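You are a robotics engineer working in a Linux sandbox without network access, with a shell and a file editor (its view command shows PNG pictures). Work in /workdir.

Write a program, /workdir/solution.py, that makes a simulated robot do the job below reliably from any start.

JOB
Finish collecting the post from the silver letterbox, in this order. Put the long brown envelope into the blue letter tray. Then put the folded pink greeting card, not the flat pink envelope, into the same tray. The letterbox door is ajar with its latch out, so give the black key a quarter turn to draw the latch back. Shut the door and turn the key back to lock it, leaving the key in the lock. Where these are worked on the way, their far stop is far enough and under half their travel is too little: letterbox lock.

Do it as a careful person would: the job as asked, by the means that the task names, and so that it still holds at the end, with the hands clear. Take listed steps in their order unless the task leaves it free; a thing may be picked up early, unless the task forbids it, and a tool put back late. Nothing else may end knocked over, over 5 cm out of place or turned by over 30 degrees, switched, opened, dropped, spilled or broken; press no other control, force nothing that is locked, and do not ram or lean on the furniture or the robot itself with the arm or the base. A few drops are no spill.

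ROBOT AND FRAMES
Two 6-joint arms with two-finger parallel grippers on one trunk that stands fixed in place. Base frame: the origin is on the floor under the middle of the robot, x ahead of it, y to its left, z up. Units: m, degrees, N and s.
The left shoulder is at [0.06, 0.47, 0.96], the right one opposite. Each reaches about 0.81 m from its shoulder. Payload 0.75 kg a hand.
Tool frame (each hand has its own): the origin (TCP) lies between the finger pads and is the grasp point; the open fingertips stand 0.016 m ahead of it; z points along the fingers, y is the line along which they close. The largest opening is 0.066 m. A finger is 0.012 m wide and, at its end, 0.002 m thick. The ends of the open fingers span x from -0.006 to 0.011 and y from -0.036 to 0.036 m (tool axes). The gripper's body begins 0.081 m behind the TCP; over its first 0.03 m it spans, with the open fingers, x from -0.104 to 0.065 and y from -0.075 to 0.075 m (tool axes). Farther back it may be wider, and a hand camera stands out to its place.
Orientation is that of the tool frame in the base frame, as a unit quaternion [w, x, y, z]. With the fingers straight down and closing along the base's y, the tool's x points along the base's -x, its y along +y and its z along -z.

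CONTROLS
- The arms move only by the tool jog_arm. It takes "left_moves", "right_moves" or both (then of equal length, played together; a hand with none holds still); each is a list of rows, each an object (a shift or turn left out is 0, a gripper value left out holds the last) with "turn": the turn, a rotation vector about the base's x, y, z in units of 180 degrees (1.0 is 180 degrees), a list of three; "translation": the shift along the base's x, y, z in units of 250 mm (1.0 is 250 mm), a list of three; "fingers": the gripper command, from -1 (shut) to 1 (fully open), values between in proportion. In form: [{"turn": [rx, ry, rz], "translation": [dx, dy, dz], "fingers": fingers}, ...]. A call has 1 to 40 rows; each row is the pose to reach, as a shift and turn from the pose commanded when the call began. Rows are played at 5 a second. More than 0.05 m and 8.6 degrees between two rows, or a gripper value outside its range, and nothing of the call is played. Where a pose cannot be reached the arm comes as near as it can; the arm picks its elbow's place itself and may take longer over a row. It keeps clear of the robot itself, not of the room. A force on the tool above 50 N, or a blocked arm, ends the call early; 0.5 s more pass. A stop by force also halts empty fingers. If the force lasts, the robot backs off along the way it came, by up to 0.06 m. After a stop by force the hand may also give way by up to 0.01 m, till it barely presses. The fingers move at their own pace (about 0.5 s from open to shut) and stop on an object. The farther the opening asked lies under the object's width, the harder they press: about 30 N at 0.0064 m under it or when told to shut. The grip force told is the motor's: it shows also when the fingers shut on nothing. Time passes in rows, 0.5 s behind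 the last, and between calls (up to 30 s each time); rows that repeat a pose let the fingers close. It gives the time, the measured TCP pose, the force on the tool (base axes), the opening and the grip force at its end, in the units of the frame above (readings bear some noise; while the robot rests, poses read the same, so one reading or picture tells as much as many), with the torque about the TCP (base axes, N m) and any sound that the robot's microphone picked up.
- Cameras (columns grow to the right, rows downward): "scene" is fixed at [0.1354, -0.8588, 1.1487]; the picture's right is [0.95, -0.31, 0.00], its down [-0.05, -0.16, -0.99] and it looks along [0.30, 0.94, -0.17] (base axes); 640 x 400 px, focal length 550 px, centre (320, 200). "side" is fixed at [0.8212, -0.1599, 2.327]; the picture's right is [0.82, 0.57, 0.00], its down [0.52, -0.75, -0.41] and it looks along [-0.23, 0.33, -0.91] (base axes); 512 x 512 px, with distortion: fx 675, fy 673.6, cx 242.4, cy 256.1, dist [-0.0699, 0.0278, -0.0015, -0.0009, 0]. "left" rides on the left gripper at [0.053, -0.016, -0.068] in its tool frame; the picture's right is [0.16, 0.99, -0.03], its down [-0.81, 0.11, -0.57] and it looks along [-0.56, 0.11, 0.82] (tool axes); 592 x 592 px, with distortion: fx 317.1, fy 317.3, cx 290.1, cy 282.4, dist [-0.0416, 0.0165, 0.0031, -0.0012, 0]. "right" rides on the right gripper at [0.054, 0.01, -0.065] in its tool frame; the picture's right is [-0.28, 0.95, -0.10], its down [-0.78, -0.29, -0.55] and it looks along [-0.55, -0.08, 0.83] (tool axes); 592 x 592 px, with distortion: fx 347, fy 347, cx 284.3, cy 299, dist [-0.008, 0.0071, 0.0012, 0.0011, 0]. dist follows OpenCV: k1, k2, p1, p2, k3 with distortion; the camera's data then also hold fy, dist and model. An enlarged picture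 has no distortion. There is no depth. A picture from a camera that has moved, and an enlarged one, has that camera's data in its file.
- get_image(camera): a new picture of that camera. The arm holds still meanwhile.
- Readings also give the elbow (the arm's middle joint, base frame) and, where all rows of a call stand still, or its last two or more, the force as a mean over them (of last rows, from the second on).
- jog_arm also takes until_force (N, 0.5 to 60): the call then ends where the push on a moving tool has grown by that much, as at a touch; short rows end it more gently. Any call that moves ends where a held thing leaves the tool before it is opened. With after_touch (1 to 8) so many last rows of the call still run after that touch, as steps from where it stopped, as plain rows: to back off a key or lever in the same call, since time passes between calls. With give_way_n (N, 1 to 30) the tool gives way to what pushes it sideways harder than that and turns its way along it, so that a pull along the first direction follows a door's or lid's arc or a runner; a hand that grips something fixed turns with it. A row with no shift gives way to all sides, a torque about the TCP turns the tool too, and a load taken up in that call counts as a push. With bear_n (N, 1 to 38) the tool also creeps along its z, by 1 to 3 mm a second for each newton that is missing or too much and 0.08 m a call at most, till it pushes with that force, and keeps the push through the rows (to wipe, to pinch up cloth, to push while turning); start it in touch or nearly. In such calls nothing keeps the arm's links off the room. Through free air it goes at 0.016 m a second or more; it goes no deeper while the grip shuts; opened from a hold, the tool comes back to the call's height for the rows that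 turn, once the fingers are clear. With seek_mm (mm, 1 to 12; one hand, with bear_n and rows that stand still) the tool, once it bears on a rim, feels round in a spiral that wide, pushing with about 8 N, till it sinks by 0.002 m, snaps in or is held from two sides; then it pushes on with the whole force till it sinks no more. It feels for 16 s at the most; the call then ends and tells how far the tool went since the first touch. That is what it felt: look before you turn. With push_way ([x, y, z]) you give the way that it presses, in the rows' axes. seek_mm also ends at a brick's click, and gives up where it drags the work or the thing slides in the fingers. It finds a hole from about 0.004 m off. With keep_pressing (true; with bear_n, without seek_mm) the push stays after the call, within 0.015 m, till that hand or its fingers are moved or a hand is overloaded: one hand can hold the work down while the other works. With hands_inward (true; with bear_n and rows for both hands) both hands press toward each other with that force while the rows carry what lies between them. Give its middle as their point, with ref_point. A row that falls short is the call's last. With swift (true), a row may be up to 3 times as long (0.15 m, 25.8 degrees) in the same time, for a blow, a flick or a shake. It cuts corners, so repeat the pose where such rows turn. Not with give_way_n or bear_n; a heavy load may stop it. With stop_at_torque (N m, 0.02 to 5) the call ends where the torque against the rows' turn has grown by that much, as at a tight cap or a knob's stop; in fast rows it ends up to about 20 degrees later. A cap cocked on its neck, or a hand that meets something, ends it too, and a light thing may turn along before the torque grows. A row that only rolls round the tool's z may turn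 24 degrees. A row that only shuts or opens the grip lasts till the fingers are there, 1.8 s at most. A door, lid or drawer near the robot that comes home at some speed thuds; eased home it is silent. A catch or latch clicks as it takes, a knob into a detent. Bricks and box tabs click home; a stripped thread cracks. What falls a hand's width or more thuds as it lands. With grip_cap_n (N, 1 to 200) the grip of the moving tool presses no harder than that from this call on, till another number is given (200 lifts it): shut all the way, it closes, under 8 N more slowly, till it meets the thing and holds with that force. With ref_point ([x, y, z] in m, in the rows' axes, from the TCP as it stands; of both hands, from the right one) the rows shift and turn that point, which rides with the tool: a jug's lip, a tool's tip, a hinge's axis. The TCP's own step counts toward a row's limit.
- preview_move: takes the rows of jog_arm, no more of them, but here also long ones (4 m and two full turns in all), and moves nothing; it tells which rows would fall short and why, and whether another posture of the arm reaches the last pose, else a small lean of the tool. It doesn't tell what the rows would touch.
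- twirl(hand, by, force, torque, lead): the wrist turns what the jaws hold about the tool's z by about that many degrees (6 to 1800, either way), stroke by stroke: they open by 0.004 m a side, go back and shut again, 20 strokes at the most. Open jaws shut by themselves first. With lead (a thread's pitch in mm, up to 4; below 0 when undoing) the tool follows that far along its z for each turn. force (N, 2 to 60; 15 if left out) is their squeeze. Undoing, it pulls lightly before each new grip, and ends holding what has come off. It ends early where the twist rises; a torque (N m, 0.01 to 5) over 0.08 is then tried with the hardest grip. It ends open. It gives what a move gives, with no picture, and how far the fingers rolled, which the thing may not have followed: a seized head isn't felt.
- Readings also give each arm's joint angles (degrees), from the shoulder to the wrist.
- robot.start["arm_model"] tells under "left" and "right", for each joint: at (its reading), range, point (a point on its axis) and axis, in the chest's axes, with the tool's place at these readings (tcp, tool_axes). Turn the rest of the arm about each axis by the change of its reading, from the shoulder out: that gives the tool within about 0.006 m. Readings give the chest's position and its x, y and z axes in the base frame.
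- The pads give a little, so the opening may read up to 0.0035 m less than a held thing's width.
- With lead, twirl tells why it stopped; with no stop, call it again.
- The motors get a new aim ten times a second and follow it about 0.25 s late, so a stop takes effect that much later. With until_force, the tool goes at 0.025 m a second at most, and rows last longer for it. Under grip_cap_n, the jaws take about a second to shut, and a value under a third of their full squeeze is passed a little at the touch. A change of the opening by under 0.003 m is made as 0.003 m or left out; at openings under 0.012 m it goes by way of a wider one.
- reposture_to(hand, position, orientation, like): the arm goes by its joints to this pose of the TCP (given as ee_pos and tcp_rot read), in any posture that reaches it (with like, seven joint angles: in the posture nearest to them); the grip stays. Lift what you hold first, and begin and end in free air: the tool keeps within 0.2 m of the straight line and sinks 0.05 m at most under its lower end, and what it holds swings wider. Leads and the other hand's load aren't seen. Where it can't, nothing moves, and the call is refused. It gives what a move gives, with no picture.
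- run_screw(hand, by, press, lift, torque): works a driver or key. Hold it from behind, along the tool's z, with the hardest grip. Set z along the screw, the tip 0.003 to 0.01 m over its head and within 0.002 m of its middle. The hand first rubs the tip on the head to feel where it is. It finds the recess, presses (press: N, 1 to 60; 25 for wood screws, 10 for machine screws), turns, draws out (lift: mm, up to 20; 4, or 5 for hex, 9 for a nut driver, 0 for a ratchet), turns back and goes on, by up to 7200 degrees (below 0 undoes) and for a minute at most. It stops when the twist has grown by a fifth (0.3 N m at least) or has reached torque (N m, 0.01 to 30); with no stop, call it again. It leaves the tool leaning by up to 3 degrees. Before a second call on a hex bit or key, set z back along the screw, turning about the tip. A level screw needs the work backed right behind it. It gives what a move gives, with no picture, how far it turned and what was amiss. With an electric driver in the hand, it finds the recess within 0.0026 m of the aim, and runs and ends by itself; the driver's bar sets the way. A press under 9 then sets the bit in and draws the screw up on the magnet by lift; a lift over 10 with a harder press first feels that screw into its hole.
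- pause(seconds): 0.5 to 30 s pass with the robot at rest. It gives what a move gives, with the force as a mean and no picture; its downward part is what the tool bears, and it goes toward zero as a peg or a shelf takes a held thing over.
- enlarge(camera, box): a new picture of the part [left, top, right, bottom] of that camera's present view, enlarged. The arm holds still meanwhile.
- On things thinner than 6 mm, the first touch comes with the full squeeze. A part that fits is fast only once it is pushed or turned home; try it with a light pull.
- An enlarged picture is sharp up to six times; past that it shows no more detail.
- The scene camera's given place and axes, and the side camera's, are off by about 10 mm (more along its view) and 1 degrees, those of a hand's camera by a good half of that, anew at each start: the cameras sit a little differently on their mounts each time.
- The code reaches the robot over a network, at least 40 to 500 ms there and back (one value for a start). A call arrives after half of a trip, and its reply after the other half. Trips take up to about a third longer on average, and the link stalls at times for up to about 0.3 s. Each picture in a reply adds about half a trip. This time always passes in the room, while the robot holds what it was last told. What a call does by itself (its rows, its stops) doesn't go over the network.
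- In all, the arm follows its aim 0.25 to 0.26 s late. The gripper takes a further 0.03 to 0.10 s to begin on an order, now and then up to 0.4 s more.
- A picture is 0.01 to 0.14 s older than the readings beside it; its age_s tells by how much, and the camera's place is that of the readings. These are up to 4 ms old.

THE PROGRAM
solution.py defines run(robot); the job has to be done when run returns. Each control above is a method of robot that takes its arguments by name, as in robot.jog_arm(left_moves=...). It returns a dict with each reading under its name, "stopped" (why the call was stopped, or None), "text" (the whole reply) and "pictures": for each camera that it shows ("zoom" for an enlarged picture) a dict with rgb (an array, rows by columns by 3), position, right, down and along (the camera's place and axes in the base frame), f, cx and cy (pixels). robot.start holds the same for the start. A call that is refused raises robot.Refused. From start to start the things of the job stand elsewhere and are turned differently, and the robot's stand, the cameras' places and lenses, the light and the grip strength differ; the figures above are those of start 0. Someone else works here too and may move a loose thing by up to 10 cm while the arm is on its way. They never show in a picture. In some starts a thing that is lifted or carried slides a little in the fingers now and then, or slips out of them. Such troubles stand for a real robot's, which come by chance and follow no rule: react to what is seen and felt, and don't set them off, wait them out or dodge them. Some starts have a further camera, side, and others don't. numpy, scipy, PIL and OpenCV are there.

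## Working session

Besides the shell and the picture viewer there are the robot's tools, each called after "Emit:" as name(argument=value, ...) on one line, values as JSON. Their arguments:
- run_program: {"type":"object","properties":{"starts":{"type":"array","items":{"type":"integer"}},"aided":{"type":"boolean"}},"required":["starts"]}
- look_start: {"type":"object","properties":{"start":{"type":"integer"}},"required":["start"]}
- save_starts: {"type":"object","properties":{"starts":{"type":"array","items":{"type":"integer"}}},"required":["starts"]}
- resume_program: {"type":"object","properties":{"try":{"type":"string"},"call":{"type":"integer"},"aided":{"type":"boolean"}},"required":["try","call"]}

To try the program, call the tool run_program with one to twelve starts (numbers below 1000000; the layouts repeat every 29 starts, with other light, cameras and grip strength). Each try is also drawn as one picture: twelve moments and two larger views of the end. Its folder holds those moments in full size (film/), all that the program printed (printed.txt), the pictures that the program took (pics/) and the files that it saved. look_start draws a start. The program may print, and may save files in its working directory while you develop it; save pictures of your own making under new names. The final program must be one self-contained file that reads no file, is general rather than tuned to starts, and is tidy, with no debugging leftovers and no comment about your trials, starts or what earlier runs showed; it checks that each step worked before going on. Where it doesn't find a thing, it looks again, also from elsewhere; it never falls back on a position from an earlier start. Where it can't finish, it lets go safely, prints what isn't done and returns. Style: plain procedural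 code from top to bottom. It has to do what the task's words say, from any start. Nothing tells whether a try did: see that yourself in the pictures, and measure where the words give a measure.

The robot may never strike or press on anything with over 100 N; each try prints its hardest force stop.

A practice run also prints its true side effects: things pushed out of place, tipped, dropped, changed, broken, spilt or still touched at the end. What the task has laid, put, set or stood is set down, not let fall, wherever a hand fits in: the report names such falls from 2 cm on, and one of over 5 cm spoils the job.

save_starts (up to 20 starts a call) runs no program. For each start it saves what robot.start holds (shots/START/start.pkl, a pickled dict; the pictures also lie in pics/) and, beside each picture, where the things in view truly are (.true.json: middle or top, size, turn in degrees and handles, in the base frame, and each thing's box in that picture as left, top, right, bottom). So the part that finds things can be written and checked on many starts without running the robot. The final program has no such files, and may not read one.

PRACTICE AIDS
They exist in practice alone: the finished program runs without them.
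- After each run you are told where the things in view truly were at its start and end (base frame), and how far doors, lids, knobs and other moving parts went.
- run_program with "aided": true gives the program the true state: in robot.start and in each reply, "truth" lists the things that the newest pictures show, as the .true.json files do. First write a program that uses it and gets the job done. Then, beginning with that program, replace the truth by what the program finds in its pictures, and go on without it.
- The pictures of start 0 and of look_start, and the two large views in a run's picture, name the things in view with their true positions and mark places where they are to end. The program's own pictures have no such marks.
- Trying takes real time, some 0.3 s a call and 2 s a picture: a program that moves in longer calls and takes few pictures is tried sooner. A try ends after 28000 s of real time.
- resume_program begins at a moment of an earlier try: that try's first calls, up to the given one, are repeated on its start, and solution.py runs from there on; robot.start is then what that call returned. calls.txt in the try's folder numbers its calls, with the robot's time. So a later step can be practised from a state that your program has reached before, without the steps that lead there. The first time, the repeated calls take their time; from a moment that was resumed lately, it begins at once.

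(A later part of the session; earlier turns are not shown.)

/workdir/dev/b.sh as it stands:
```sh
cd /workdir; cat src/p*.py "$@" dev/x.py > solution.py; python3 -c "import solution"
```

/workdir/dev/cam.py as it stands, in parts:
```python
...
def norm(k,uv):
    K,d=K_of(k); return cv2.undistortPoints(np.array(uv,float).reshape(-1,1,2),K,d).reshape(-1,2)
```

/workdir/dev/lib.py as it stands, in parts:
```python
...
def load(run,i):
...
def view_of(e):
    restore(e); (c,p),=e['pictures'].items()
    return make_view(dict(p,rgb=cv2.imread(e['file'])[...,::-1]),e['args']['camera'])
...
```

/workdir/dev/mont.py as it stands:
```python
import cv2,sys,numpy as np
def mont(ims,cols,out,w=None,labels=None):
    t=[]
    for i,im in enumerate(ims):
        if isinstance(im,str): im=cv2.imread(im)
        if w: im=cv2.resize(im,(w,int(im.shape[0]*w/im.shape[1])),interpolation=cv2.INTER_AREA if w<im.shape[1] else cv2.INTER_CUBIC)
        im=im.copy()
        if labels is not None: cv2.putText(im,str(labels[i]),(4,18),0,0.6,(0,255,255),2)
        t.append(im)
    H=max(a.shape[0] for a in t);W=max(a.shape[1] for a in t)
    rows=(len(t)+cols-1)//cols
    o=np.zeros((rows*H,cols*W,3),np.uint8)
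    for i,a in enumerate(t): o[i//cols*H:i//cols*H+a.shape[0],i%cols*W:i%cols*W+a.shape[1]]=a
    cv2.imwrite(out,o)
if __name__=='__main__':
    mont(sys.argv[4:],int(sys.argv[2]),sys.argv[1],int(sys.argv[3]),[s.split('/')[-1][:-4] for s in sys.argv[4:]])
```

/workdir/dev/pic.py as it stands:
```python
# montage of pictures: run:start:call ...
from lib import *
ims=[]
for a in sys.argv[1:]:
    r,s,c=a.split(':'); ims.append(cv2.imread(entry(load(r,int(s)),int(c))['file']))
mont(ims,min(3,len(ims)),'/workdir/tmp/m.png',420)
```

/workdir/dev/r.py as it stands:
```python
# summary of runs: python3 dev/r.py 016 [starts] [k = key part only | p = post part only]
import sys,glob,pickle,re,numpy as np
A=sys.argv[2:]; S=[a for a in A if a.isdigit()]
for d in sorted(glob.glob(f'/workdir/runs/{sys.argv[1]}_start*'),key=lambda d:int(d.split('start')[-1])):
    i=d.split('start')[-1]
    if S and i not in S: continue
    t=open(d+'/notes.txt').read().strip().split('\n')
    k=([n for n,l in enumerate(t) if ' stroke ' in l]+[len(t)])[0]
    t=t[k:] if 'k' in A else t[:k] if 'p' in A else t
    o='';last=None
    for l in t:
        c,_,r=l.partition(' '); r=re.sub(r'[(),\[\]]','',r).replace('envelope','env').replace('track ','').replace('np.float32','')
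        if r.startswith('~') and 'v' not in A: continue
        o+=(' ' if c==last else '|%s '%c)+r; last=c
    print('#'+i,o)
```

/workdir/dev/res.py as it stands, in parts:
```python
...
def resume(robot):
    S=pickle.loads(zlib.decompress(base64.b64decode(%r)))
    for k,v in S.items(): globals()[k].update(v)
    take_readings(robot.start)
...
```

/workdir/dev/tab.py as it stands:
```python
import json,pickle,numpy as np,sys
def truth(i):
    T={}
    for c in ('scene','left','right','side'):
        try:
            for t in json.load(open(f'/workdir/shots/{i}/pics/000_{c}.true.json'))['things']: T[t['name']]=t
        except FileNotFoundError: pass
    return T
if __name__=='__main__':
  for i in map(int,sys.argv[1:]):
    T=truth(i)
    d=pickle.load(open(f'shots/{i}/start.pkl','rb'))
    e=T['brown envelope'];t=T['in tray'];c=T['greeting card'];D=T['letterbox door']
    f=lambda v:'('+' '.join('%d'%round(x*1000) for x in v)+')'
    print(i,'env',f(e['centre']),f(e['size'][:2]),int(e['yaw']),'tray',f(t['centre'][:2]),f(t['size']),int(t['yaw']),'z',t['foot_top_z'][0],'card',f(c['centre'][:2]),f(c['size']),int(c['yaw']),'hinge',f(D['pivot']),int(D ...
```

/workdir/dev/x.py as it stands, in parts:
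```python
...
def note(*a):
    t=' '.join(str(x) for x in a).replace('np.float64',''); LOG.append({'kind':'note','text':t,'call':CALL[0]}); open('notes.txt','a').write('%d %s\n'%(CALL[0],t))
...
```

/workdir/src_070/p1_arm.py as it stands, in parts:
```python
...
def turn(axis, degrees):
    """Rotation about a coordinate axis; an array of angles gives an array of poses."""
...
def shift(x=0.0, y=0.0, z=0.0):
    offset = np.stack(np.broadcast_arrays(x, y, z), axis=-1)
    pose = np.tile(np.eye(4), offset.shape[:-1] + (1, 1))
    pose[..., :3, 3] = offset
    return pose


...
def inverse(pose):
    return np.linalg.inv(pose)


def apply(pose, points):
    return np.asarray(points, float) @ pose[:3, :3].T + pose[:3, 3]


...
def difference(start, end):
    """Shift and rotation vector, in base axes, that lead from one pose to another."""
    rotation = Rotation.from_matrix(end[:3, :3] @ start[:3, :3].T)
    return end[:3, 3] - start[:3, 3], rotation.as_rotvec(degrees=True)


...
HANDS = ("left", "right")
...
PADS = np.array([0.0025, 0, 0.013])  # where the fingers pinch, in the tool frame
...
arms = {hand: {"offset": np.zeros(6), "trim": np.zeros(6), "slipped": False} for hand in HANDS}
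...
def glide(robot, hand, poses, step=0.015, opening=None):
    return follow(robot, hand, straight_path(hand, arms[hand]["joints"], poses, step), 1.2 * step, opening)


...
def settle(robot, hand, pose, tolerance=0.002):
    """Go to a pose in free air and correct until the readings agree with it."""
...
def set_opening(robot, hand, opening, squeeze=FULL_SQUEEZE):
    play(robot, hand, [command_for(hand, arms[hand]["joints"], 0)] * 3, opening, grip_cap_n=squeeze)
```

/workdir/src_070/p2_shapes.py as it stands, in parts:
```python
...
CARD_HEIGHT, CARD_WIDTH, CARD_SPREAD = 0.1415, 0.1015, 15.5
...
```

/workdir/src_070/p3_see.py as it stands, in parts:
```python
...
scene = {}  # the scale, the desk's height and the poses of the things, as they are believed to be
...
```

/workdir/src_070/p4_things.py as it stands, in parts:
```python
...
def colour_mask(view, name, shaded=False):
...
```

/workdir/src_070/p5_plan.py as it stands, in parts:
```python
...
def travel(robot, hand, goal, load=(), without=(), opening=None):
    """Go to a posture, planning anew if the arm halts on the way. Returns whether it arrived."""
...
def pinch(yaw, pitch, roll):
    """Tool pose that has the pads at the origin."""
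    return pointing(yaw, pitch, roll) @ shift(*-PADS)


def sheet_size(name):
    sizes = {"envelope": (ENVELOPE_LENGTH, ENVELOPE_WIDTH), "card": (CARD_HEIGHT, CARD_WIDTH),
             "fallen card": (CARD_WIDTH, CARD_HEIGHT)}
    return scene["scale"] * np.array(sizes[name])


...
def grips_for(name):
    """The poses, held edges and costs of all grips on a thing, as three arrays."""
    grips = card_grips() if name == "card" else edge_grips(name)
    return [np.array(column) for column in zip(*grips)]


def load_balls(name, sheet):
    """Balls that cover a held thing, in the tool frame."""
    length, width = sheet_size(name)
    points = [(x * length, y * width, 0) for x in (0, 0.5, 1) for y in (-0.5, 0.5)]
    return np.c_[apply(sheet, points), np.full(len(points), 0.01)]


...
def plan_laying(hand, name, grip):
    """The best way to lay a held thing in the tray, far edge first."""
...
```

```bash
cd /workdir && cat dev/x.py; grep -n "def load" -A22 dev/lib.py; grep -n "def card_grips" -B30 -A45 src/p5_plan.py
```

```text
# ---- dev wrapper
import pickle,copy,traceback
LOG=[]; TRUE={}; CALL=[0]
np.set_printoptions(precision=0,suppress=True,linewidth=200)
def six(a,b):
    d=inverse(a)@b; return np.r_[d[:3,3]*1000,Rotation.from_matrix(d[:3,:3]).as_rotvec(degrees=True)].round().astype(int).tolist()
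def note(*a):
    t=' '.join(str(x) for x in a).replace('np.float64',''); LOG.append({'kind':'note','text':t,'call':CALL[0]}); open('notes.txt','a').write('%d %s\n'%(CALL[0],t))
def state():
    g=lambda n,k='now':TRUE.get(n,{}).get(k)
    return 'L%s D%s'%(g('letterbox lock'),g('letterbox door'))+(' T%s'%g('letterbox','tilt') if g('letterbox','tilt') else '')
def koff():
    K=TRUE['letterbox lock']; k=TRUE['black key']; R=turn(Z,heading(K['axis']))[:3,:3]
    d=(np.array(k['centre'])-K['pivot'])@R*1000
    return d,k['tilt'],wrap(k['yaw']-heading(K['axis']),180)
def ks():
    if 'black key' not in TRUE: return ''
    d,t,y=koff(); return '%.0f,%.0f t%s'%(d[0],d[2],t)
class Spy:
    def __init__(s,r): s.r=r; s.start=r.start; s.Refused=r.Refused; s.log('start',{},r.start)
    def log(s,n,k,r):
        T={t['name']:t for t in r.get('truth',[])}; TRUE.update(T)
        LOG.append({'kind':n,'call':CALL[0],'args':k if n!='jog_arm' else {a:len(b) for a,b in k.items() if isinstance(b,list)},'truth':T,'scene':copy.deepcopy(scene),'mounts':dict(mounts),'casts':dict(casts),'key':dict(key),'belief':copy.deepcopy(belief),'arms':copy.deepcopy(arms),
          'reply':{a:b for a,b in r.items() if a not in('pictures','truth')},'pictures':{c:{a:b for a,b in p.items() if a!='rgb'} for c,p in r.get('pictures',{}).items()}})
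        if r.get('stopped'): note('STOP',r['stopped'])
        if 'heard' in r.get('text',''): note([l for l in r['text'].split('\n') if 'heard' in l][0])
    def __getattr__(s,n):
        def f(**k):
            try: r=getattr(s.r,n)(**k)
            except s.Refused as e: note('REFUSED',n,e); raise
            CALL[0]+=1; s.log(n,k,r); return r
        return f
_run=run
def run(robot):
    try: _run(Spy(robot))
    except Exception: note(traceback.format_exc()); print(traceback.format_exc()[-600:])
    pickle.dump(LOG,open('log.pkl','wb'))
39:def load(run,i):
40-    d=f'/workdir/runs/{run}_start{i}'; L=pickle.load(open(d+'/log.pkl','rb'))
41-    F=[f for f in sorted(glob.glob(d+'/pics/*.png')) if '/000_' not in f]
42-    for e,f in zip([e for e in L if e['kind'] in('get_image','enlarge')],F): e['file']=f
43-    if 'casts' not in L[0]:
44-        for c in L[0]['pictures']:
45-            G=sorted(glob.glob(d+f'/pics/*_{c}.png'))[:3 if c in HANDS else 2]
46-            calibrate_colours([{'camera':c,'smooth':cv2.GaussianBlur(np.float32(cv2.imread(g)[...,::-1]),(0,0),0.9)} for g in G])
47-    else: casts.update([e for e in L if 'casts' in e][-1]['casts'])
48-    T={}
49-    for e in L:
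50-        T=dict(T,**e.get('truth',{})); e['all']=T
51-    return L
52-def entry(L,c): return [e for e in L if e['call']==c and e['kind']!='note'][0]
53-def restore(e):
54-    scene.clear(); scene.update(e['scene']); mounts.clear(); mounts.update(e['mounts'])
55-    for h in HANDS: arms[h].update(e['arms'][h])
56-    belief.update({k:v.copy() for k,v in e['belief'].items()})
57-    if len(belief['mean'])==42:
58-        ix=list(range(38))+list(range(34,42)); belief['mean']=belief['mean'][ix]; belief['covariance']=belief['covariance'][np.ix_(ix,ix)]+np.diag([0]*38+[1]*4+[0]*4)
59-def view_of(e):
60-    restore(e); (c,p),=e['pictures'].items()
61-    return make_view(dict(p,rgb=cv2.imread(e['file'])[...,::-1]),e['args']['camera'])
139-
140-def pinch(yaw, pitch, roll):
141-    """Tool pose that has the pads at the origin."""
142-    return pointing(yaw, pitch, roll) @ shift(*-PADS)
143-
144-
145-def sheet_size(name):
146-    sizes = {"envelope": (ENVELOPE_LENGTH, ENVELOPE_WIDTH), "card": (CARD_HEIGHT, CARD_WIDTH),
147-             "fallen card": (CARD_WIDTH, CARD_HEIGHT)}
148-    return scene["scale"] * np.array(sizes[name])
149-
150-
151-# A grip consists of the tool poses, in the thing's frame, for looking, getting ready, pinching and
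152-# lifting; the held edge in the tool frame (x runs along the sheet, z is up once it lies); and a cost.
153-
154-def edge_grips(name):
155-    """Ways to take the envelope by an end that juts out, or the fallen card by its raised edge."""
156-    length, width = sheet_size(name)
157-    if name == "envelope":
158-        edges, tilts = turn(Z, [-90, 90]) @ shift(-length / 2), [4]
159-    else:
160-        edges, tilts = [shift(-length / 2) @ turn(Y, -2 * CARD_SPREAD) @ shift(length) @ turn(Z, 180)], [4, 20, 35]
161-    for edge, tilt, yaw, roll in itertools.product(edges, tilts, range(-120, 121, 15), (-90, 90)):
162-        hold = edge @ shift(0.014, (0.016 - width / 2) * np.clip(yaw / 75, -1, 1)) @ turn(Z, yaw)
163-        grasp = hold @ pinch(0, tilt, roll)
164-        poses = [hold @ pinch(0, 32, roll) @ shift(z=-0.1), grasp @ shift(z=-0.045), grasp,
165-                 shift(z=0.07) @ grasp @ shift(z=-0.02)]
166-        yield poses, inverse(hold @ pinch(0, 0, roll)) @ edge, (yaw / 90) ** 2 + (tilt / 25) ** 2
167-
168-
169:def card_grips():
170-    """Ways to take the card by the free upper corner of one leaf."""
171-    length, width = sheet_size("card")
172-    fold = shift(-width * np.cos(np.radians(CARD_SPREAD)) / 2, 0, length)
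173-    for side, lean, tilt, roll in itertools.product((-1, 1), range(-25, 76, 25), range(-30, 31, 15), (-90, 90)):
174-        upper, lower = (fold @ turn(Z, leaf * CARD_SPREAD) @ shift(width / 2) @ turn(Z, 90 * side) @ turn(Y, 90)
175-                        for leaf in (side, -side))
176-        hold = upper @ shift(0.018, side * (0.021 - width / 2)) @ turn(Z, side * lean)
177-        grasp = hold @ pinch(0, tilt, roll)
178-        poses = [shift(z=0.03) @ grasp @ shift(z=-0.11), grasp @ shift(z=-0.055), grasp, shift(z=0.1) @ grasp]
179-        yield poses, inverse(hold @ pinch(0, 0, roll)) @ lower, (lean / 90) ** 2 + 0.4 * (lean < 0) + abs(tilt) / 15
180-
181-
182-def grips_for(name):
183-    """The poses, held edges and costs of all grips on a thing, as three arrays."""
184-    grips = card_grips() if name == "card" else edge_grips(name)
185-    return [np.array(column) for column in zip(*grips)]
186-
187-
188-def load_balls(name, sheet):
189-    """Balls that cover a held thing, in the tool frame."""
190-    length, width = sheet_size(name)
191-    points = [(x * length, y * width, 0) for x in (0, 0.5, 1) for y in (-0.5, 0.5)]
192-    return np.c_[apply(sheet, points), np.full(len(points), 0.01)]
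193-
194-
195-def rate_grips(hand, name, poses, extra):
196-    blocks = obstacles(hand, without=(name,))
197-    room = gaps(poses[:, 2], FINGER_BALLS, blocks)
198-    return rate(hand, poses, blocks, extra + strain(room, 0.01))
199-
200-
201-def plan_laying(hand, name, grip):
202-    """The best way to lay a held thing in the tray, far edge first."""
203-    length, width = sheet_size(name)
204-    sheet = grips_for(name)[1][grip]
205-    x, y, yaw, bend, back = combinations(
206-        np.linspace(-0.06, 0.06, 5), (-0.03, 0, 0.03), range(0, 360, 15), (0, 0.5, 1), (0, 0.1))
207-    places = shift(x, y, 0.004) @ turn(Z, yaw)
208-    reach = np.abs(places[:, :2, 3]) + np.abs(places[:, :2, :2]) @ [length / 2, width / 2]
209-    room = (scene["scale"] * np.array([TRAY_LENGTH, TRAY_WIDTH]) / 2 - reach).min(axis=1) - 0.01
210-    places, bend, back, room = (each[room > 0] for each in (places, bend, back, room))
211-    far = scene["tray"] @ places @ shift(length / 2)
212-    off_centre = np.linalg.norm((places @ shift(SLIDE))[:, :2, 3], axis=1)
213-    hanging = shift(-back, 0, 0.12) @ turn(Y, 40 + 200 * back) @ shift(-length)
214-    lying = shift((0.1 * bend - 0.94) * length, 0, 0.012 + (0.19 + 0.1 * bend) * length) @ turn(Y, 36 + 34 * bend)
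```

```bash
cd /workdir && cat > dev/a65.py <<'EOF'
# how much does the card shift in the fingers between lift and hover (picture overlap)
from lib import *
out=[]
for d in sorted(glob.glob('/workdir/runs/0[56]*_start*')):
    run=d.split('/')[-1][:3]; i=int(d.split('start')[-1])
    if run<'055' or not glob.glob(d+'/log.pkl') or run in('067','068','069'): continue
    try: L=load(run,i)
    except Exception as ex: continue
    first=None; name=None
    for e in L:
        if e['kind']=='note':
            if e['text'].startswith('pick'): name=e['text'].split()[1]; first=None
            continue
        if 'left_grip_force' in e['reply']: R=e['reply']
        if e['kind']=='get_image' and name in('card','fallen') and e['args']['camera'] in HANDS and 'file' in e:
            h=e['args']['camera']
            if e['arms'][h]['opening']>0.004: continue
            v=view_of(e); m=colour_mask(v,'card',shaded=True)>0
            if first is None: first=(m,e['file'],R[h+'_grip_force'],e['arms'][h]['joints'][4],R['t'])
            elif first:
                out.append((round((m&first[0]).sum()/max(1,(m|first[0]).sum()),2),run,i,name,first[2],R[h+'_grip_force'],first[3]*e['arms'][h]['joints'][4]<0,round(R['t']-first[4]),first[1],e['file'])); first=()
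out.sort(); pickle.dump(out,open('/workdir/tmp/slide.pkl','wb'))
print(len(out),[float(o[0]) for o in out])
for o in out[:12]: print(*o[:8])
print('flips',sum(o[6] for o in out),'forces',np.percentile([o[5] for o in out],[0,10,50,90,100]))
EOF
python3 dev/a65.py
```

```text
112 [0.0, 0.0, 0.0, 0.0, 0.0, 0.0, 0.0, 0.0, 0.0, 0.0, 0.0, 0.0, 0.0, 0.0, 0.27, 0.3, 0.31, 0.32, 0.36, 0.41, 0.46, 0.47, 0.5, 0.56, 0.56, 0.58, 0.61, 0.62, 0.63, 0.63, 0.63, 0.65, 0.65, 0.65, 0.66, 0.66, 0.68, 0.69, 0.7, 0.7, 0.7, 0.71, 0.71, 0.71, 0.71, 0.71, 0.71, 0.71, 0.71, 0.71, 0.72, 0.72, 0.72, 0.72, 0.72, 0.72, 0.73, 0.73, 0.73, 0.73, 0.73, 0.73, 0.73, 0.74, 0.74, 0.74, 0.74, 0.74, 0.74, 0.75, 0.75, 0.75, 0.76, 0.76, 0.76, 0.77, 0.77, 0.77, 0.77, 0.77, 0.78, 0.79, 0.79, 0.8, 0.8, 0.8, 0.8, 0.8, 0.81, 0.81, 0.81, 0.82, 0.82, 0.83, 0.83, 0.83, 0.84, 0.84, 0.85, 0.86, 0.86, 0.87, 0.88, 0.88, 0.88, 0.88, 0.88, 0.88, 0.88, 0.92, 0.94, 0.97]
0.0 055 5014 card 3.7 4.3 False 14
0.0 055 5014 card 12.0 12.1 False 14
0.0 055 5014 card 12.7 12.1 False 14
0.0 055 5014 card 15.4 16.3 False 14
0.0 055 5014 card 16.4 16.0 False 14
0.0 055 5015 card 0.0 0.0 False 20
0.0 055 5015 card 0.0 0.1 False 20
0.0 055 5015 card 0.0 0.1 False 20
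0.0 055 5015 card 0.0 0.1 False 20
0.0 055 5015 card 0.2 0.0 False 20
0.0 055 5015 card 25.7 25.9 False 20
0.0 055 5015 card 26.8 25.6 False 20
flips 30 forces [ 0.  12.3 29.1 33.2 34. ]
```

```bash
cd /workdir && python3 - <<'EOF'
import pickle
out=pickle.load(open('tmp/slide.pkl','rb'))
out=[o for o in out if o[1]>'055']
print(len(out))
print(' | '.join('%.2f %s:%d %s %.0f>%.0f%s'%(o[0],o[1][1:],o[2],o[3][0],o[4],o[5],' F'*int(o[6])) for o in out))
EOF
```

```text
94
0.27 66:6026 c 23>22 | 0.30 58:5040 c 28>28 | 0.31 56:5011 c 22>22 | 0.36 64:6020 c 29>29 F | 0.41 61:5052 c 31>30 | 0.46 61:5057 c 27>27 | 0.47 64:6012 c 33>33 | 0.50 59:5048 c 25>25 | 0.56 58:5031 c 32>33 | 0.56 63:6009 c 31>31 | 0.58 59:5043 c 33>33 F | 0.61 66:6030 c 33>33 | 0.62 63:6005 c 26>26 | 0.63 57:5024 c 20>20 | 0.63 58:5030 c 26>26 | 0.63 66:6034 c 33>33 | 0.65 57:5019 c 33>33 | 0.65 58:5039 c 12>12 F | 0.65 66:6035 c 33>33 | 0.66 57:5020 c 32>33 | 0.66 60:5074 c 32>32 | 0.69 66:6033 c 32>32 | 0.70 59:5042 c 34>33 F | 0.70 61:5053 c 33>33 | 0.70 61:5054 c 32>32 | 0.71 56:5014 c 27>27 | 0.71 56:5016 c 29>29 | 0.71 57:5023 c 27>26 | 0.71 58:5033 c 33>33 | 0.71 59:314 c 30>31 F | 0.71 62:5053 c 33>33 | 0.71 62:5058 c 33>33 F | 0.71 63:6011 c 21>21 F | 0.71 66:6028 c 24>24 | 0.72 59:5046 c 20>20 F | 0.72 60:5045 c 33>34 | 0.72 60:5051 c 29>29 | 0.72 63:6006 c 11>11 | 0.72 63:6010 c 21>21 | 0.72 64:6019 c 33>33 | 0.73 56:5013 c 33>33 | 0.73 59:5049 c 33>33 | 0.73 60:5072 c 33>34 | 0.73 61:5058 c 33>33 F | 0.73 64:6018 c 33>33 F | 0.73 66:6024 c 23>23 F | 0.74 56:5015 c 33>33 | 0.74 57:5022 c 25>25 | 0.74 57:5028 c 26>26 | 0.74 64:6014 c 28>28 | 0.74 66:6032 c 28>29 F | 0.75 57:5016 c 29>29 | 0.75 57:5025 c 33>33 F | 0.75 63:6003 c 33>33 F | 0.76 57:5026 c 33>33 F | 0.76 60:5055 c 31>30 | 0.76 64:6016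 c 32>33 | 0.77 56:5012 c 33>33 | 0.77 58:5032 c 33>34 F | 0.77 58:5036 c 26>26 F | 0.77 59:5032 c 33>34 F | 0.77 59:5044 c 33>33 | 0.78 58:5038 c 27>28 | 0.79 63:6008 c 33>33 F | 0.79 66:6027 c 28>28 F | 0.80 59:5041 c 33>33 F | 0.80 61:5056 c 33>33 | 0.80 62:5061 c 25>25 | 0.80 64:6015 c 33>33 F | 0.80 66:6029 c 10>11 | 0.81 56:4003 c 34>33 | 0.81 57:5021 c 33>33 F | 0.81 57:5029 c 25>25 F | 0.82 58:5034 c 26>26 F | 0.82 58:5035 c 32>33 F | 0.83 57:5027 c 29>29 | 0.83 62:5057 c 27>27 | 0.83 63:6004 c 11>23 | 0.84 59:5050 c 33>32 F | 0.84 63:6001 c 24>24 | 0.85 62:5057 f 27>27 | 0.86 63:6002 c 33>33 | 0.86 64:6023 c 33>33 | 0.87 64:6013 c 27>27 | 0.88 58:5037 c 24>24 | 0.88 59:5047 c 33>33 | 0.88 62:5052 c 31>31 | 0.88 63:6000 c 34>33 | 0.88 63:6007 c 27>27 F | 0.88 64:6017 c 22>23 | 0.88 66:6031 c 34>33 | 0.92 60:5065 c 33>33 | 0.94 64:6021 c 25>25 | 0.97 64:6022 c 33>33
```

```bash
cd /workdir && cat > dev/a66.py <<'EOF'
# grip trace while the card is held: python3 dev/a66.py run:start ...
from lib import *
for a in sys.argv[1:]:
    run,i=a.split(':'); L=pickle.load(open(f'/workdir/runs/{run}_start{i}/log.pkl','rb')); name=None; o=''
    for e in L:
        if e['kind']=='note':
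            if e['text'].startswith('pick'): name=e['text'].split()[1]; o+=' ||'
            if e['text'].startswith('door'): name=None
            continue
        if name in('card','fallen') and e['kind']=='jog_arm':
            h=list(e['args'])[0].split('_')[0]; R=e['reply']
            if R[h+'_grip_width']<0.008: o+=' %d:%.1f/%.0f'%(e['call'],1000*R[h+'_grip_width'],R[h+'_grip_force'])+('!' if R['stopped'] else '')
    print(a,o)
EOF
python3 dev/a66.py 066:6025 058:5039 063:6006 066:6029 063:6004 066:6026 066:6027 064:6020 064:6022 058:5040 056:5010 051:5010 056:5011; ls -d runs/05[2-6]*; sed -n 1,40p dev/e20.py
```

```text
066:6025  || || 54:1.0/30 55:1.2/13 56:1.2/10 59:1.0/11 60:0.0/23!
058:5039  || || 42:1.1/24 43:1.2/12 44:1.2/12 46:1.2/12 47:1.2/12 49:1.2/12
063:6006  || || 38:0.9/27 39:1.2/11 40:1.2/11 42:1.2/11 43:1.2/11 44:1.2/11 46:1.7/13
066:6029  || || 48:1.0/27 49:1.0/28 50:1.0/11 53:1.0/11 56:1.0/11
063:6004  || || 38:0.9/23 39:0.9/23 40:0.9/22 42:0.9/23 43:0.9/22 44:0.9/23 45:0.9/23 46:5.7/0 || 60:0.9/23 61:0.9/23 62:1.0/11 64:0.8/23 65:0.8/23 67:0.8/23
066:6026  || || 48:0.7/22 49:0.7/22 50:0.7/22 53:0.7/22 54:0.7/22 57:0.7/22
066:6027  || || 49:0.7/29 50:0.7/29 51:0.7/29 54:0.7/29 55:0.7/29 56:0.7/29 57:0.7/29 58:5.3/0 || 75:0.7/29 76:0.7/29 77:0.7/29 80:0.7/29 81:0.7/29 84:0.7/30
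064:6020  || || 38:0.7/29 39:0.7/29 40:0.7/29 42:0.7/29 43:0.7/29 45:0.7/29
064:6022  || || 37:1.0/33 38:1.0/33 39:1.0/33 41:1.0/33 42:1.0/33 44:1.0/33 46:1.0/33 48:2.5/11
058:5040  || || 37:0.7/28 38:0.7/28 39:0.7/28 41:0.7/28 42:0.7/28 44:0.7/28
runs/052_start5010
runs/053_start5010
runs/054_start5010
runs/055_start4003
runs/055_start5010
runs/055_start5011
runs/055_start5012
runs/055_start5013
runs/055_start5014
runs/055_start5015
runs/055_start5016
runs/055_start5017
runs/055_start5018
runs/056_start4003
runs/056_start5011
runs/056_start5012
runs/056_start5013
runs/056_start5014
runs/056_start5015
runs/056_start5016
def run(robot):
    resume(robot); hand='left'; q=arms[hand]['aim'].copy(); p0=arms[hand]['pose']
    for n,t in enumerate((0,20,28,36,44,52)):
        play(robot,hand,subdivide(hand,arms[hand]['aim'],q+[0,0,0,0,0,t],0.01,4))
        note('EXP',t,'w%.1f'%(arms[hand]['opening']*1000),LOG[-1]['reply'][hand+'_grip_force'],LOG[-1]['reply'][hand+'_wrist_torque'],state(),six(p0,arms[hand]['pose']),ks())
        v=take_view(robot,hand); c=project(v,apply(v['tool'],[0,0,0.008]))
        robot.enlarge(camera=hand,box=[int(c[0]-90),int(c[1]-90),int(c[0]+90),int(c[1]+90)])Traceback (most recent call last):
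  File "/workdir/dev/a66.py", line 4, in <module>
    run,i=a.split(':'); L=pickle.load(open(f'/workdir/runs/{run}_start{i}/log.pkl','rb')); name=None; o=''
                                      ~~~~^^^^^^^^^^^^^^^^^^^^^^^^^^^^^^^^^^^^^^^^^^^^^^
FileNotFoundError: [Errno 2] No such file or directory: '/workdir/runs/056_start5010/log.pkl'
```

```bash
cd /workdir; cat dev/e21.py; echo; cat dev/e24.py; echo; cat dev/res.py; grep EXP runs/05[234]_start5010/notes.txt | cut -c1-170 | head -50; grep EXP runs/06[79]_start6025/notes.txt | cut -c1-170 | head -40
```

```text
def run(robot):
    note('EXP job',do_job(robot),ks())
    for n in range(2):
        if not turn_key(robot,LATCH_IN): break
        if not turn_key(robot,LATCH_OUT): break

def run(robot):
    resume(robot); h='right'; name='card'; grip=64
    _play=play
    def rel(tag):
        T=TRUE.get('greeting card'); d=1000*(apply(inverse(arms[h]['pose']),T['centre'])-PADS)
        note(tag,LOG[-1].get('reply',{}).get('t'),'w%.1f'%(1000*arms[h]['opening']),LOG[-1].get('reply',{}).get('right_grip_force'),d.round().tolist(),round(np.linalg.norm(d)))
    def chunked(robot,hand,commands,opening,**o):
        cuts=list(range(0,len(commands),8))+[len(commands)]
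        for a,b in zip(cuts,cuts[1:]):
            ok=_play(robot,hand,commands[a:b],opening,**o); rel(b)
            if not ok: return False
        return True
    globals()['play']=chunked
    set_opening(robot,h,0.0); set_opening(robot,h,0.0,GENTLE_SQUEEZE); glide(robot,h,shift(z=0.1)@arms[h]['pose'])
    for k in range(2): take_readings(robot.pause(seconds=1)); rel('pause')
    load=load_balls(name,grips_for(name)[1][grip]); plan=plan_laying(h,name,grip)
    travel(robot,h,plan['joints'][0],load,(name,))

# build solution.py that resumes with the program's state: python3 dev/res.py run start call extra.py
from lib import *
import base64,zlib,subprocess
run,i,c,extra=sys.argv[1],int(sys.argv[2]),int(sys.argv[3]),sys.argv[4]
L=load(run,i); e=entry(L,c+1); ov={}
for h in HANDS:
    v=view_of([x for x in L if x['kind']=='get_image' and x['args']['camera']==h][2 if len([x for x in L if x['kind']=='get_image' and x['args']['camera']==h])>2 else 1])
    restore(e); v['opening']=0.066; place_view(v); ov[h]={k:v[k] for k in('camera','screened','tool','pose','lens')}
S={k:e[k] for k in('scene','mounts','casts','key','belief','arms')}; S['open_views']=ov
open('/workdir/tmp/state.py','w').write('''
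import pickle,zlib,base64
def resume(robot):
    S=pickle.loads(zlib.decompress(base64.b64decode(%r)))
    for k,v in S.items(): globals()[k].update(v)
    take_readings(robot.start)
'''%base64.b64encode(zlib.compress(pickle.dumps(S))))
subprocess.run(['sh','/workdir/dev/b.sh','tmp/state.py',extra])
```

```bash
cd /workdir && for r in 052_start5010 053_start5010 054_start5010 067_start6025 069_start6025; do echo "== $r"; cut -c1-90 runs/$r/notes.txt | head -42 | tr '\n' ';'; echo; done; python3 dev/r.py 066 6025 | cut -c1-900 | head -30
```

```text
== 052_start5010
0 start 0.0418 [ 456. -768.  922.] [0.424, -0.786, 0.844] 1 -17.0 [0.765, 0.922];1 shut 0.0011 [ 455. -768.  922.] [0.423, -0.789, 0.844] 1 -18.0 [0.765, 0.922];3 0.015 0.0014 [ 454. -769.  937.] [0.432, -0.787, 0.847] 4 -17.0 [0.765, 0.929];5 0.03 0.0014 [ 453. -768.  952.] [0.45, -0.785, 0.845] 3 -17.0 [0.765, 0.925];7 STOP stopped in row 1 (right hand): the held thing left the tool; the commanded pose is ;7 ASTRAY [-37.  29.  68.  -1.  83. 128.] [-37.  28.  66.  -2.  85. 130.] [];8 0.045 0.0 [ 454. -770.  957.] [0.453, -0.784, 0.844] 1 -16.0 [0.765, 0.922];
== 053_start5010
0 start 0.0418 [ 456. -768.  922.] [0.424, -0.786, 0.844] 1 -17.0 [0.765, 0.922];1 shut 0.0011 [ 455. -768.  922.] [0.423, -0.789, 0.844] 1 -17.0 [0.765, 0.923];2 wait 0.0011 [ 455. -768.  922.] [0.423, -0.789, 0.844] 1 -17.0 [0.765, 0.923];3 wait 0.0011 [ 455. -768.  922.] [0.423, -0.789, 0.844] 1 -17.0 [0.765, 0.923];4 wait 0.0011 [ 455. -768.  922.] [0.423, -0.789, 0.844] 1 -17.0 [0.765, 0.923];5 cap 10.9 0.0011 [ 455. -768.  922.] [0.423, -0.789, 0.844] 1 -17.0 [0.765, 0.923];6 0.015 0.0011 [ 454. -769.  937.] [0.422, -0.789, 0.859] 1 -17.0 [0.78, 0.938];7 0.03 0.0011 [ 453. -768.  951.] [0.422, -0.789, 0.873] 1 -17.0 [0.794, 0.952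];8 0.045 0.0011 [ 453. -768.  963.] [0.421, -0.788, 0.885] 1 -17.0 [0.806, 0.964];9 0.06 0.0011 [ 453. -768.  982.] [0.421, -0.789, 0.904] 1 -17.0 [0.825, 0.983];10 0.075 0.0011 [ 453. -768.  995.] [0.421, -0.789, 0.917] 1 -17.0 [0.838, 0.996];11 0.09 0.0011 [ 454. -768. 1009.] [0.422, -0.789, 0.931] 1 -17.0 [0.852, 1.01];12 0.11 0.0011 [ 454. -768. 1029.] [0.422, -0.789, 0.952] 1 -17.0 [0.873, 1.03];13 wait 0.0011 [ 454. -768. 1030.] [0.422, -0.789, 0.952] 1 -17.0 [0.873, 1.031];14 wait 0.0011 [ 454. -768. 1030.] [0.422, -0.789, 0.952] 1 -17.0 [0.873, 1.031];15 cap 22.1 0.0011 [ 454. -769. 1030.] [0.422, -0.789, 0.952] 1 -17.0 [0.873, 1.031];16 wait 0.0011 [ 454. -769. 1030.] [0.422, -0.789, 0.952] 1 -17.0 [0.873, 1.031];17 wait 0.0011 [ 454. -769. 1030.] [0.422, -0.789, 0.952] 1 -17.0 [0.873, 1.031];
== 054_start5010
1 ~2/50;2 ~1/0;4 cap 10 10.7 0.0011 0.0011 [-1.  2.  0.] 2;8 ~2/49;9 ~2/-1;11 cap 10 11.3 0.0011 0.0011 [ 0.  0. -0.] 3;15 ~1/50;16 ~1/1;18 cap 200 21.8 0.0011 0.0011 [-0. -1. -0.] 3;22 ~3/48;23 ~1/-0;25 cap 10 10.9 0.0011 0.0011 [1. 2. 0.] 2;29 ~1/49;30 ~1/-1;32 cap 200 21.8 0.0011 0.0011 [ 0. -0. -1.] 3;36 ~2/49;37 ~1/-2;39 cap 15 13.3 0.0011 0.0011 [-1. -1. -0.] 2;43 ~2/49;44 ~0/1;46 cap 200 22.2 0.0011 0.0014 [ 10.   2. -13.] 9;50 ~1/50;51 ~0/0;53 cap 6 6.4 0.0011 0.0011 [ 0. -1. -1.] 2;57 ~1/50;58 ~1/1;60 cap 10 11.9 0.0011 0.0011 [-0.  0. -1.] 2;64 ~2/50;65 ~2/1;67 cap 200 22.3 0.0011 0.0011 [ 0.  3. -1.] 3;
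== 067_start6025
1 40 [4.0, 15.0, 47.0, -89.0, 16.0, 66.0] w1.0 10.2 [-11.0, 11.0, 105.0];2 46 [11.0, 15.0, 48.0, -107.0, 2.0, 58.0] w1.0 10.1 [-4.0, 20.0, 95.0];3 52 [12.0, 16.0, 48.0, -107.0, -19.0, 52.0] w1.0 10.1 [-4.0, 36.0, 94.0];4 58 [17.0, 18.0, 54.0, -116.0, -24.0, 43.0] w1.0 9.7 [-8.0, 48.0, 97.0];5 STOP stopped in row 6 (right hand): the held thing left the tool; the commanded pose is ;5 heard: thud;5 ASTRAY [  22.   22.   59. -126.  -28.   33.] [  22.   21.   59. -127.  -29.   35.] [];6 64 [22.0, 22.0, 59.0, -127.0, -29.0, 35.0] w0.0 23.9 [-129.0, 414.0, 162.0];
== 069_start6025
1 3 108.2 w1.0 30.0 [-35.0, 11.0, 64.0] 74;2 3 109.7 w1.2 12.5 [-35.0, 12.0, 64.0] 74;3 7 112.0 w1.2 12.1 [-35.0, 13.0, 64.0] 74;4 pause 113.8 w1.2 11.8 [-35.0, 12.0, 64.0] 74;5 pause 115.6 w1.2 12.7 [-35.0, 12.0, 64.0] 74;6 8 118.2 w1.2 12.5 [-24.0, 8.0, 56.0] 62;7 16 120.6 w1.2 12.5 [-25.0, 8.0, 64.0] 69;8 24 123.1 w1.2 12.4 [-20.0, -6.0, 70.0] 73;9 32 125.5 w1.2 12.2 [-18.0, 7.0, 61.0] 64;10 40 127.9 w1.2 12.4 [-33.0, 8.0, 67.0] 76;11 48 130.6 w1.2 12.5 [-25.0, 20.0, 58.0] 66;12 56 133.0 w1.2 12.5 [-29.0, 34.0, 58.0] 73;13 64 135.4 w1.2 12.4 [-38.0, 39.0, 65.0] 85;14 72 137.8 w1.2 12.5 [-36.0, 28.0, 55.0] 72;15 77 139.7 w1.2 12.2 [-37.0, 27.0, 47.0] 66;
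#6025 |7 mount 0.99|14 mount 1.0|16 group 'e' 'ri' 0.95 'e' 'sc' 0.94 'e' 'ri' 0.9 'e' 'le' 0.96 'e' 'si' 0.93 chi3 chi5 chi1 chi4 chi1 group 'c' 'ri' 0.99 'c' 'sc' 0.99 'c' 'ri' 0.98 'c' 'si' 0.83 chi5 chi5 chi5 group 't' 'si' 0.97 't' 'le' 0.96 't' 'ri' 0.84 't' 'sc' 0.64 't' 'ri' 0.69 't' 'ri' 0.65 chi2 chi4 chi3 survey 1.102 0.763 pick env right 24 2.9|19 env 0.99 0.99 0 8 1 0 -1 1 chi3|22 env 0.99 0.73 -1 1 1 0 0 0 chi1|28 shows 3232 lay 2.3|32 tray None look tray None|35 tray 0.86 0.85 7 2 1 0 -1 0 chi5 lay 2.3|38 tray None look tray None|39 sink 3|45 tray 0.98 0.93 3 2 2 0 -1 0 chi3 in tray 0.18 1.0 pick card right 64 0.1|48 card 0.93 0.93 -1 5 3 1 0 0 chi4|51 card 0.86 0.86 1 4 2 1 0 0 chi4|58 shows 4992 lay 0.1|60 STOP stopped in row 26 right hand: the held thing left the tool; the commanded pose is now the measured one heard: thud ASTRAY   23.   22.   60. -128.  -30.   31.   33
```

```bash
cd /workdir && cat > dev/e25.py <<'EOF'
CAPS=[6,6,6,11,11,11,200,200]
def run(robot):
    resume(robot); h='right'; name='card'; grip=64
    def rel(tag):
        R=[e for e in LOG if h+'_grip_force' in e.get('reply',{})][-1]['reply']
        T=TRUE.get('greeting card'); d=1000*(apply(inverse(arms[h]['pose']),T['centre'])-PADS)
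        note('EXP',tag,R['t'],'w%.1f'%(1000*arms[h]['opening']),R[h+'_grip_force'],d.round().tolist())
    home=arms[h]['joints'].copy()
    load=load_balls(name,grips_for(name)[1][grip]); plan=plan_laying(h,name,grip); last=None
    for cap in CAPS:
        if cap!=last: set_opening(robot,h,0.0,cap); rel('cap %s'%cap)
        last=cap
        ok=travel(robot,h,plan['joints'][0],load,(name,)); rel('there')
        if not ok: break
        ok=travel(robot,h,home,load,(name,)); rel('back')
        if not ok: break
EOF
python3 dev/res.py 066 6025 58 dev/e25.py
```

```text
(no output)
```

Emit:
resume_program(try="066_start6025", call=58, aided=true)

```text
start 6025: the program ran to its end; ended at 122 s after 3 calls; force stops 0; side effects: greeting card was dropped, not set down; greeting card was let fall 45 cm into its place; picture: runs/071_start6025/film.png
truly, at the start (base frame, m): brown envelope middle [0.684, -0.396, 1.074], turned -96.0 degrees; in tray middle [0.562, -0.038, 0.799], turned -47.0 degrees; greeting card middle [0.424, -0.786, 0.844], turned -17.0 degrees; letterbox lock middle [0.556, -0.474, 0.916], turned to 0.0 degrees (shut 0.0, open 90.0); letterbox door middle [0.586, -0.41, 0.91], turned to 25.0 degrees (shut 0.0, open 112.0); black key middle [0.546, -0.459, 0.915], turned -31.0 degrees; pen pot middle [0.403, -0.618, 0.814], turned 42.0 degrees; letterbox middle [0.67, -0.427, 0.919], turned -96.0 degrees
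truly, at the end (base frame, m): brown envelope middle [0.602, -0.028, 0.77], turned 18.0 degrees; in tray middle [0.562, -0.038, 0.799], turned -47.0 degrees; greeting card middle [0.683, -0.772, 0.802], turned 68.0 degrees; letterbox lock middle [0.556, -0.474, 0.916], turned to 0.0 degrees (shut 0.0, open 90.0); letterbox door middle [0.586, -0.41, 0.91], turned to 25.0 degrees (shut 0.0, open 112.0)
truly, parts that move: letterbox lock turns from 0 (shut) to 90 (open) degrees: 0 at the start, 0 to 0 on the way, 0 at the end; letterbox door turns from 0 (shut) to 112 (open) degrees: 25 at the start, 25 to 25 on the way, 25 at the end
```

```bash
cd /workdir && cut -c1-100 $(ls -d runs/07*_start6025 | tail -1)/notes.txt
```

```text
1 EXP cap 6 115.3 w1.2 6.1 [-16.0, 13.0, 88.0]
2 STOP stopped in row 22 (right hand): the held thing left the tool; the commanded pose is now the m
2 heard: thud
2 ASTRAY [-18.  17.  43. -41.  57.  98.] [  4.  13.  46. -88.  15.  65.] []
3 EXP there 122.1 w0.0 23.7 [299.0, -383.0, 223.0]
```

```bash
cd /workdir; cat > dev/a67.py <<'EOF'
# card grips: layout, grip parameters, width at shut, slide at lift (truth)
from lib import *
import itertools
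P=list(itertools.product((-1, 1), range(-25, 76, 25), range(-30, 31, 15), (-90, 90)))
out=[]
for d in sorted(glob.glob('/workdir/runs/0[456]*_start*')):
    run=d.split('/')[-1][:3]; i=int(d.split('start')[-1])
    if run<'041' or not glob.glob(d+'/log.pkl') or run in('052','053','054','055','067','068','069'): continue
    try: L=load(run,i)
    except Exception as ex: continue
    name=None; shut=None
    for e in L:
        if e['kind']=='note':
            if e['text'].startswith('pick'): t=e['text'].split(); name=t[1]; h=t[-3]; grip=int(t[-2]); shut=None
            continue
        if name!='card': continue
        if e['kind']=='jog_arm': R=e
        if shut is None and e['kind']=='jog_arm' and e['arms'][h]['opening']<0.004: shut=e
        if shut and e['kind']=='get_image':
            def rel(x):
                T=x['all'].get('greeting card'); return T and 1000*(apply(inverse(x['arms'][h]['pose']),T['centre'])-PADS)
            a,b=rel(shut),rel(e)
            out.append(dict(lay=i%29,run=run,i=i,P=P[grip],grip=grip,w=shut['arms'][h]['opening']*1000,w2=e['arms'][h]['opening']*1000,f=R['reply'][h+'_grip_force'],a=a,b=b,call=e['call'],file=e.get('file'),h=h)); name=None
pickle.dump(out,open('/workdir/tmp/cardgrips.pkl','wb'))
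for l in range(29):
    O=[o for o in out if o['lay']==l]
    print(l,' '.join('%d,%d,%d:%.1f%s%s'%(*o['P'][:3],o['w'],'c'*(o['f']<14),'' if o['a'] is None or np.linalg.norm(o['a']-o['b'])<6 else '[%d s%.0f]'%(o['i'],np.linalg.norm(o['a']-o['b']))) for o in O))
EOF
python3 dev/a67.py
```

```text
0 -1,50,15:0.8[290 s99] -1,50,15:1.0 1,25,0:0.9 1,25,0:1.0
1 -1,-25,15:0.8[291 s100] -1,0,-15:0.8[291 s98] -1,-25,15:0.6[4003 s101] -1,0,-15:0.6[4003 s99] -1,-25,15:0.6 -1,0,-15:0.6 -1,-25,15:0.7 -1,0,-15:0.7 -1,0,0:0.9 -1,25,0:0.9c -1,0,0:0.8 -1,25,0:0.8
2 -1,50,-30:1.0[292 s102] -1,50,-30:0.9 -1,50,-30:0.8 1,0,0:0.9 1,0,0:0.8
3 -1,50,-30:1.0[119 s99] -1,50,-30:1.0[119 s97] -1,50,-30:1.0[119 s99] -1,50,-30:1.0[119 s100] -1,50,-30:1.0 -1,50,-30:1.0 1,0,0:0.9c 1,0,0:0.9
4 -1,75,15:1.3[294 s100] -1,-25,15:0.8[294 s100] -1,75,15:1.3[294 s89] -1,75,15:1.3[294 s97] -1,75,15:1.3[294 s98] -1,75,15:1.3[294 s99] -1,-25,15:0.7 -1,-25,15:0.7 -1,50,-30:0.9 -1,-25,15:0.6 1,75,0:0.9
5 -1,-25,15:0.6[295 s103] -1,-25,15:0.6[295 s98] -1,-25,15:0.6[295 s102] -1,-25,15:0.6[295 s98] -1,-25,15:0.6[295 s102] -1,-25,15:0.6[295 s95] -1,-25,15:0.6[295 s103] -1,-25,15:0.6[295 s96] -1,-25,15:0.6[295 s101] -1,-25,15:0.6[295 s95] -1,-25,15:0.6[295 s102] -1,-25,15:0.6[295 s97] -1,-25,15:0.9 -1,-25,15:0.9 -1,0,0:0.6 -1,0,0:0.6 -1,0,0:0.6 -1,0,0:0.6
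6 -1,-25,15:0.7[296 s100] -1,0,-15:0.7[296 s99] -1,-25,15:0.7[296 s102] -1,50,-30:1.0 -1,0,0:0.7 -1,0,0:0.7[5052 s12] 1,50,0:0.7 -1,0,0:0.6
7 -1,0,-30:0.5[297 s101] -1,0,-30:0.5[297 s102] -1,0,-30:0.9[5024 s12] -1,0,15:0.7 -1,0,15:0.7 -1,0,15:0.8
8 -1,-25,15:0.5[298 s99] -1,-25,15:0.5[298 s101] -1,-25,15:0.6 -1,-25,15:0.6 -1,0,0:0.6 1,0,0:1.0 -1,0,0:0.8 -1,0,0:0.8
9 -1,-25,15:0.5[299 s98] -1,-25,15:0.5[299 s99] -1,-25,15:0.6 -1,-25,15:0.6 1,-25,30:1.0 1,-25,30:0.9
10 -1,50,15:0.8[300 s99] -1,50,15:0.9 1,25,0:0.9[5056 s9] 1,25,0:0.9
11 -1,0,-15:0.6[301 s97] -1,0,-15:0.8 1,0,0:1.0 -1,25,0:0.7 -1,25,0:0.7
12 -1,50,-30:0.8[302 s96] -1,-25,15:0.6[302 s100] -1,50,-30:0.8[302 s98] -1,-25,15:0.6[302 s100] -1,50,-30:0.9[5000 s97] -1,-25,15:0.7[5000 s102] -1,50,-30:0.8 -1,-25,15:0.6 1,0,0:0.7 -1,0,0:0.7 1,0,0:0.7 -1,0,0:0.7 1,0,0:0.8 -1,-25,0:0.6
13 -1,-25,15:0.8[303 s100] -1,-25,15:0.8[303 s98] -1,50,-30:1.0[5001 s99] -1,-25,15:0.8[5001 s99] -1,-25,15:0.9 -1,-25,15:0.9 1,0,0:0.9 -1,0,0:0.8
14 -1,-25,-30:0.9[304 s99] -1,25,0:0.9[5002 s96] -1,25,0:0.9 1,-25,0:1.1
15 -1,-25,15:0.6[305 s100] -1,50,-30:0.9[305 s100] -1,-25,15:0.6[5003 s101] -1,50,-30:0.8[5003 s101] -1,-25,15:0.8[5032 s18] -1,50,-30:0.8 -1,-25,15:0.8 -1,50,-30:0.8 -1,0,0:0.7 -1,0,0:0.7 -1,0,0:0.6 1,0,0:0.8
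16 -1,50,-30:1.0[306 s99] -1,50,-30:0.9[5004 s98] -1,50,-30:1.0 1,0,0:1.0
17 -1,-25,0:0.7[17 s99] -1,-25,0:0.7[17 s99] -1,-25,0:0.7[17 s99] -1,-25,0:0.7[17 s99] -1,-25,0:0.7[17 s98] -1,-25,0:0.7[307 s100] -1,-25,0:0.8[5005 s97] -1,-25,0:0.7 -1,-25,15:0.7
18 -1,75,-15:1.1[308 s100] -1,0,30:0.9[5006 s99] -1,75,-15:0.7 -1,50,0:0.8
19 -1,50,15:0.9[309 s99] -1,50,15:0.9[5007 s93] -1,50,15:0.7 1,75,0:0.8 1,75,0:1.0
20 -1,-25,15:0.7[310 s101] -1,-25,15:0.7[5008 s101] -1,-25,15:0.8 -1,0,0:0.7
21 -1,-25,15:0.7[311 s98] -1,-25,15:0.7[311 s100] -1,-25,15:0.6[5009 s99] -1,-25,15:0.6[5009 s98] -1,-25,15:0.7 -1,-25,15:0.7 -1,0,0:0.8 -1,0,0:0.8
22 -1,50,-30:0.9[312 s98] -1,50,-30:1.1c[5010 s289] -1,50,-30:1.1c[5010 s311] -1,-25,-30:0.7c[5010 s346] -1,50,-30:1.1c 1,0,0:1.0c
23 -1,0,30:0.9[313 s98] -1,0,30:1.0 -1,0,30:0.7 -1,50,0:0.7
24 -1,-25,15:0.6[314 s97] -1,-25,15:0.6 -1,50,-30:0.8 -1,-25,15:0.6 -1,-25,15:0.6 -1,50,15:0.8 -1,-25,15:0.6 -1,0,-15:0.6 -1,0,0:0.7 -1,0,0:0.7
25 -1,50,-30:0.7[315 s102] -1,50,-30:0.7[315 s97] -1,50,-30:0.8 -1,50,-30:0.8 -1,50,-30:0.8 -1,-25,15:0.6 1,0,0:0.9 -1,0,0:0.7
26 -1,50,-30:0.8[316 s99] -1,50,-30:0.8[316 s101] -1,50,-30:0.9 -1,50,-30:0.9 -1,50,-30:0.9 -1,50,-30:0.9 1,50,30:1.0 1,50,30:0.8 1,50,30:1.0c
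27 -1,-25,15:0.6[317 s99] -1,-25,15:0.6 -1,-25,15:0.5 -1,0,0:0.7 -1,0,0:0.6
28 -1,-25,0:0.7[318 s100] -1,-25,0:0.9 -1,-25,0:0.9 -1,-25,15:0.7 -1,-25,15:0.8 -1,-25,15:0.6 -1,-25,15:0.7
```

```bash
cd /workdir && cat > dev/e26.py <<'EOF'
TRIALS=[(1,0,18,11),(-1,0,18,11),(1,0,18,200),(-1,0,18,200)]*10
def run(robot):
    resume(robot); h='right'
    def true():
        T=TRUE['greeting card']; return shift(*T['centre'])@turn(Z,T['yaw'])
    def R(): return [e for e in LOG if h+'_grip_force' in e.get('reply',{})][-1]['reply']
    rel=inverse(true())@scene['card']
    length,width=sheet_size('card'); fold=shift(-width*np.cos(np.radians(CARD_SPREAD))/2,0,length)
    for side,lean,depth,cap in TRIALS:
        if TRUE['greeting card']['tilt']>10: note('EXP fallen'); break
        card=true()@rel; card[2,3]=scene['card'][2,3]
        upper=fold@turn(Z,side*CARD_SPREAD)@shift(width/2)@turn(Z,90*side)@turn(Y,90)
        G=[card@upper@shift(depth/1000,side*(0.021-width/2))@turn(Z,side*lean)@pinch(0,0,r) for r in(-90,90)]
        g=min(G,key=lambda g:np.linalg.norm(difference(arms[h]['pose'],g)[1])); ready=g@shift(z=-0.055)
        glide(robot,h,ready,opening=0.042); settle(robot,h,ready,0.004); settle(robot,h,g,0.003)
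        set_opening(robot,h,0.0); w0=arms[h]['opening']
        if cap<200: set_opening(robot,h,0.0,cap)
        at=arms[h]['pose']; a=apply(inverse(at),TRUE['greeting card']['centre'])
        glide(robot,h,shift(z=0.03)@g)
        b=apply(inverse(arms[h]['pose']),TRUE['greeting card']['centre']); s=1000*(b-a)
        note('EXP',side,lean,depth,cap,'w%.1f>%.1f'%(w0*1000,arms[h]['opening']*1000),'%.0f'%R()[h+'_grip_force'],s.round().astype(int).tolist(),'SLID'*int(np.linalg.norm(s)>3))
        if not arms[h]['slipped']:
            glide(robot,h,shift(z=0.008+max(0,s[2]/1000))@at,0.006); glide(robot,h,at,0.002,opening=0.006)
        set_opening(robot,h,0.03); glide(robot,h,ready)
EOF
python3 dev/res.py 066 6025 51 dev/e26.py; python3 dev/pic.py 066:6025:58 063:6006:41 066:6029:52 064:6022:40 2>&1 | tail -1
```

```text
(no output)
```

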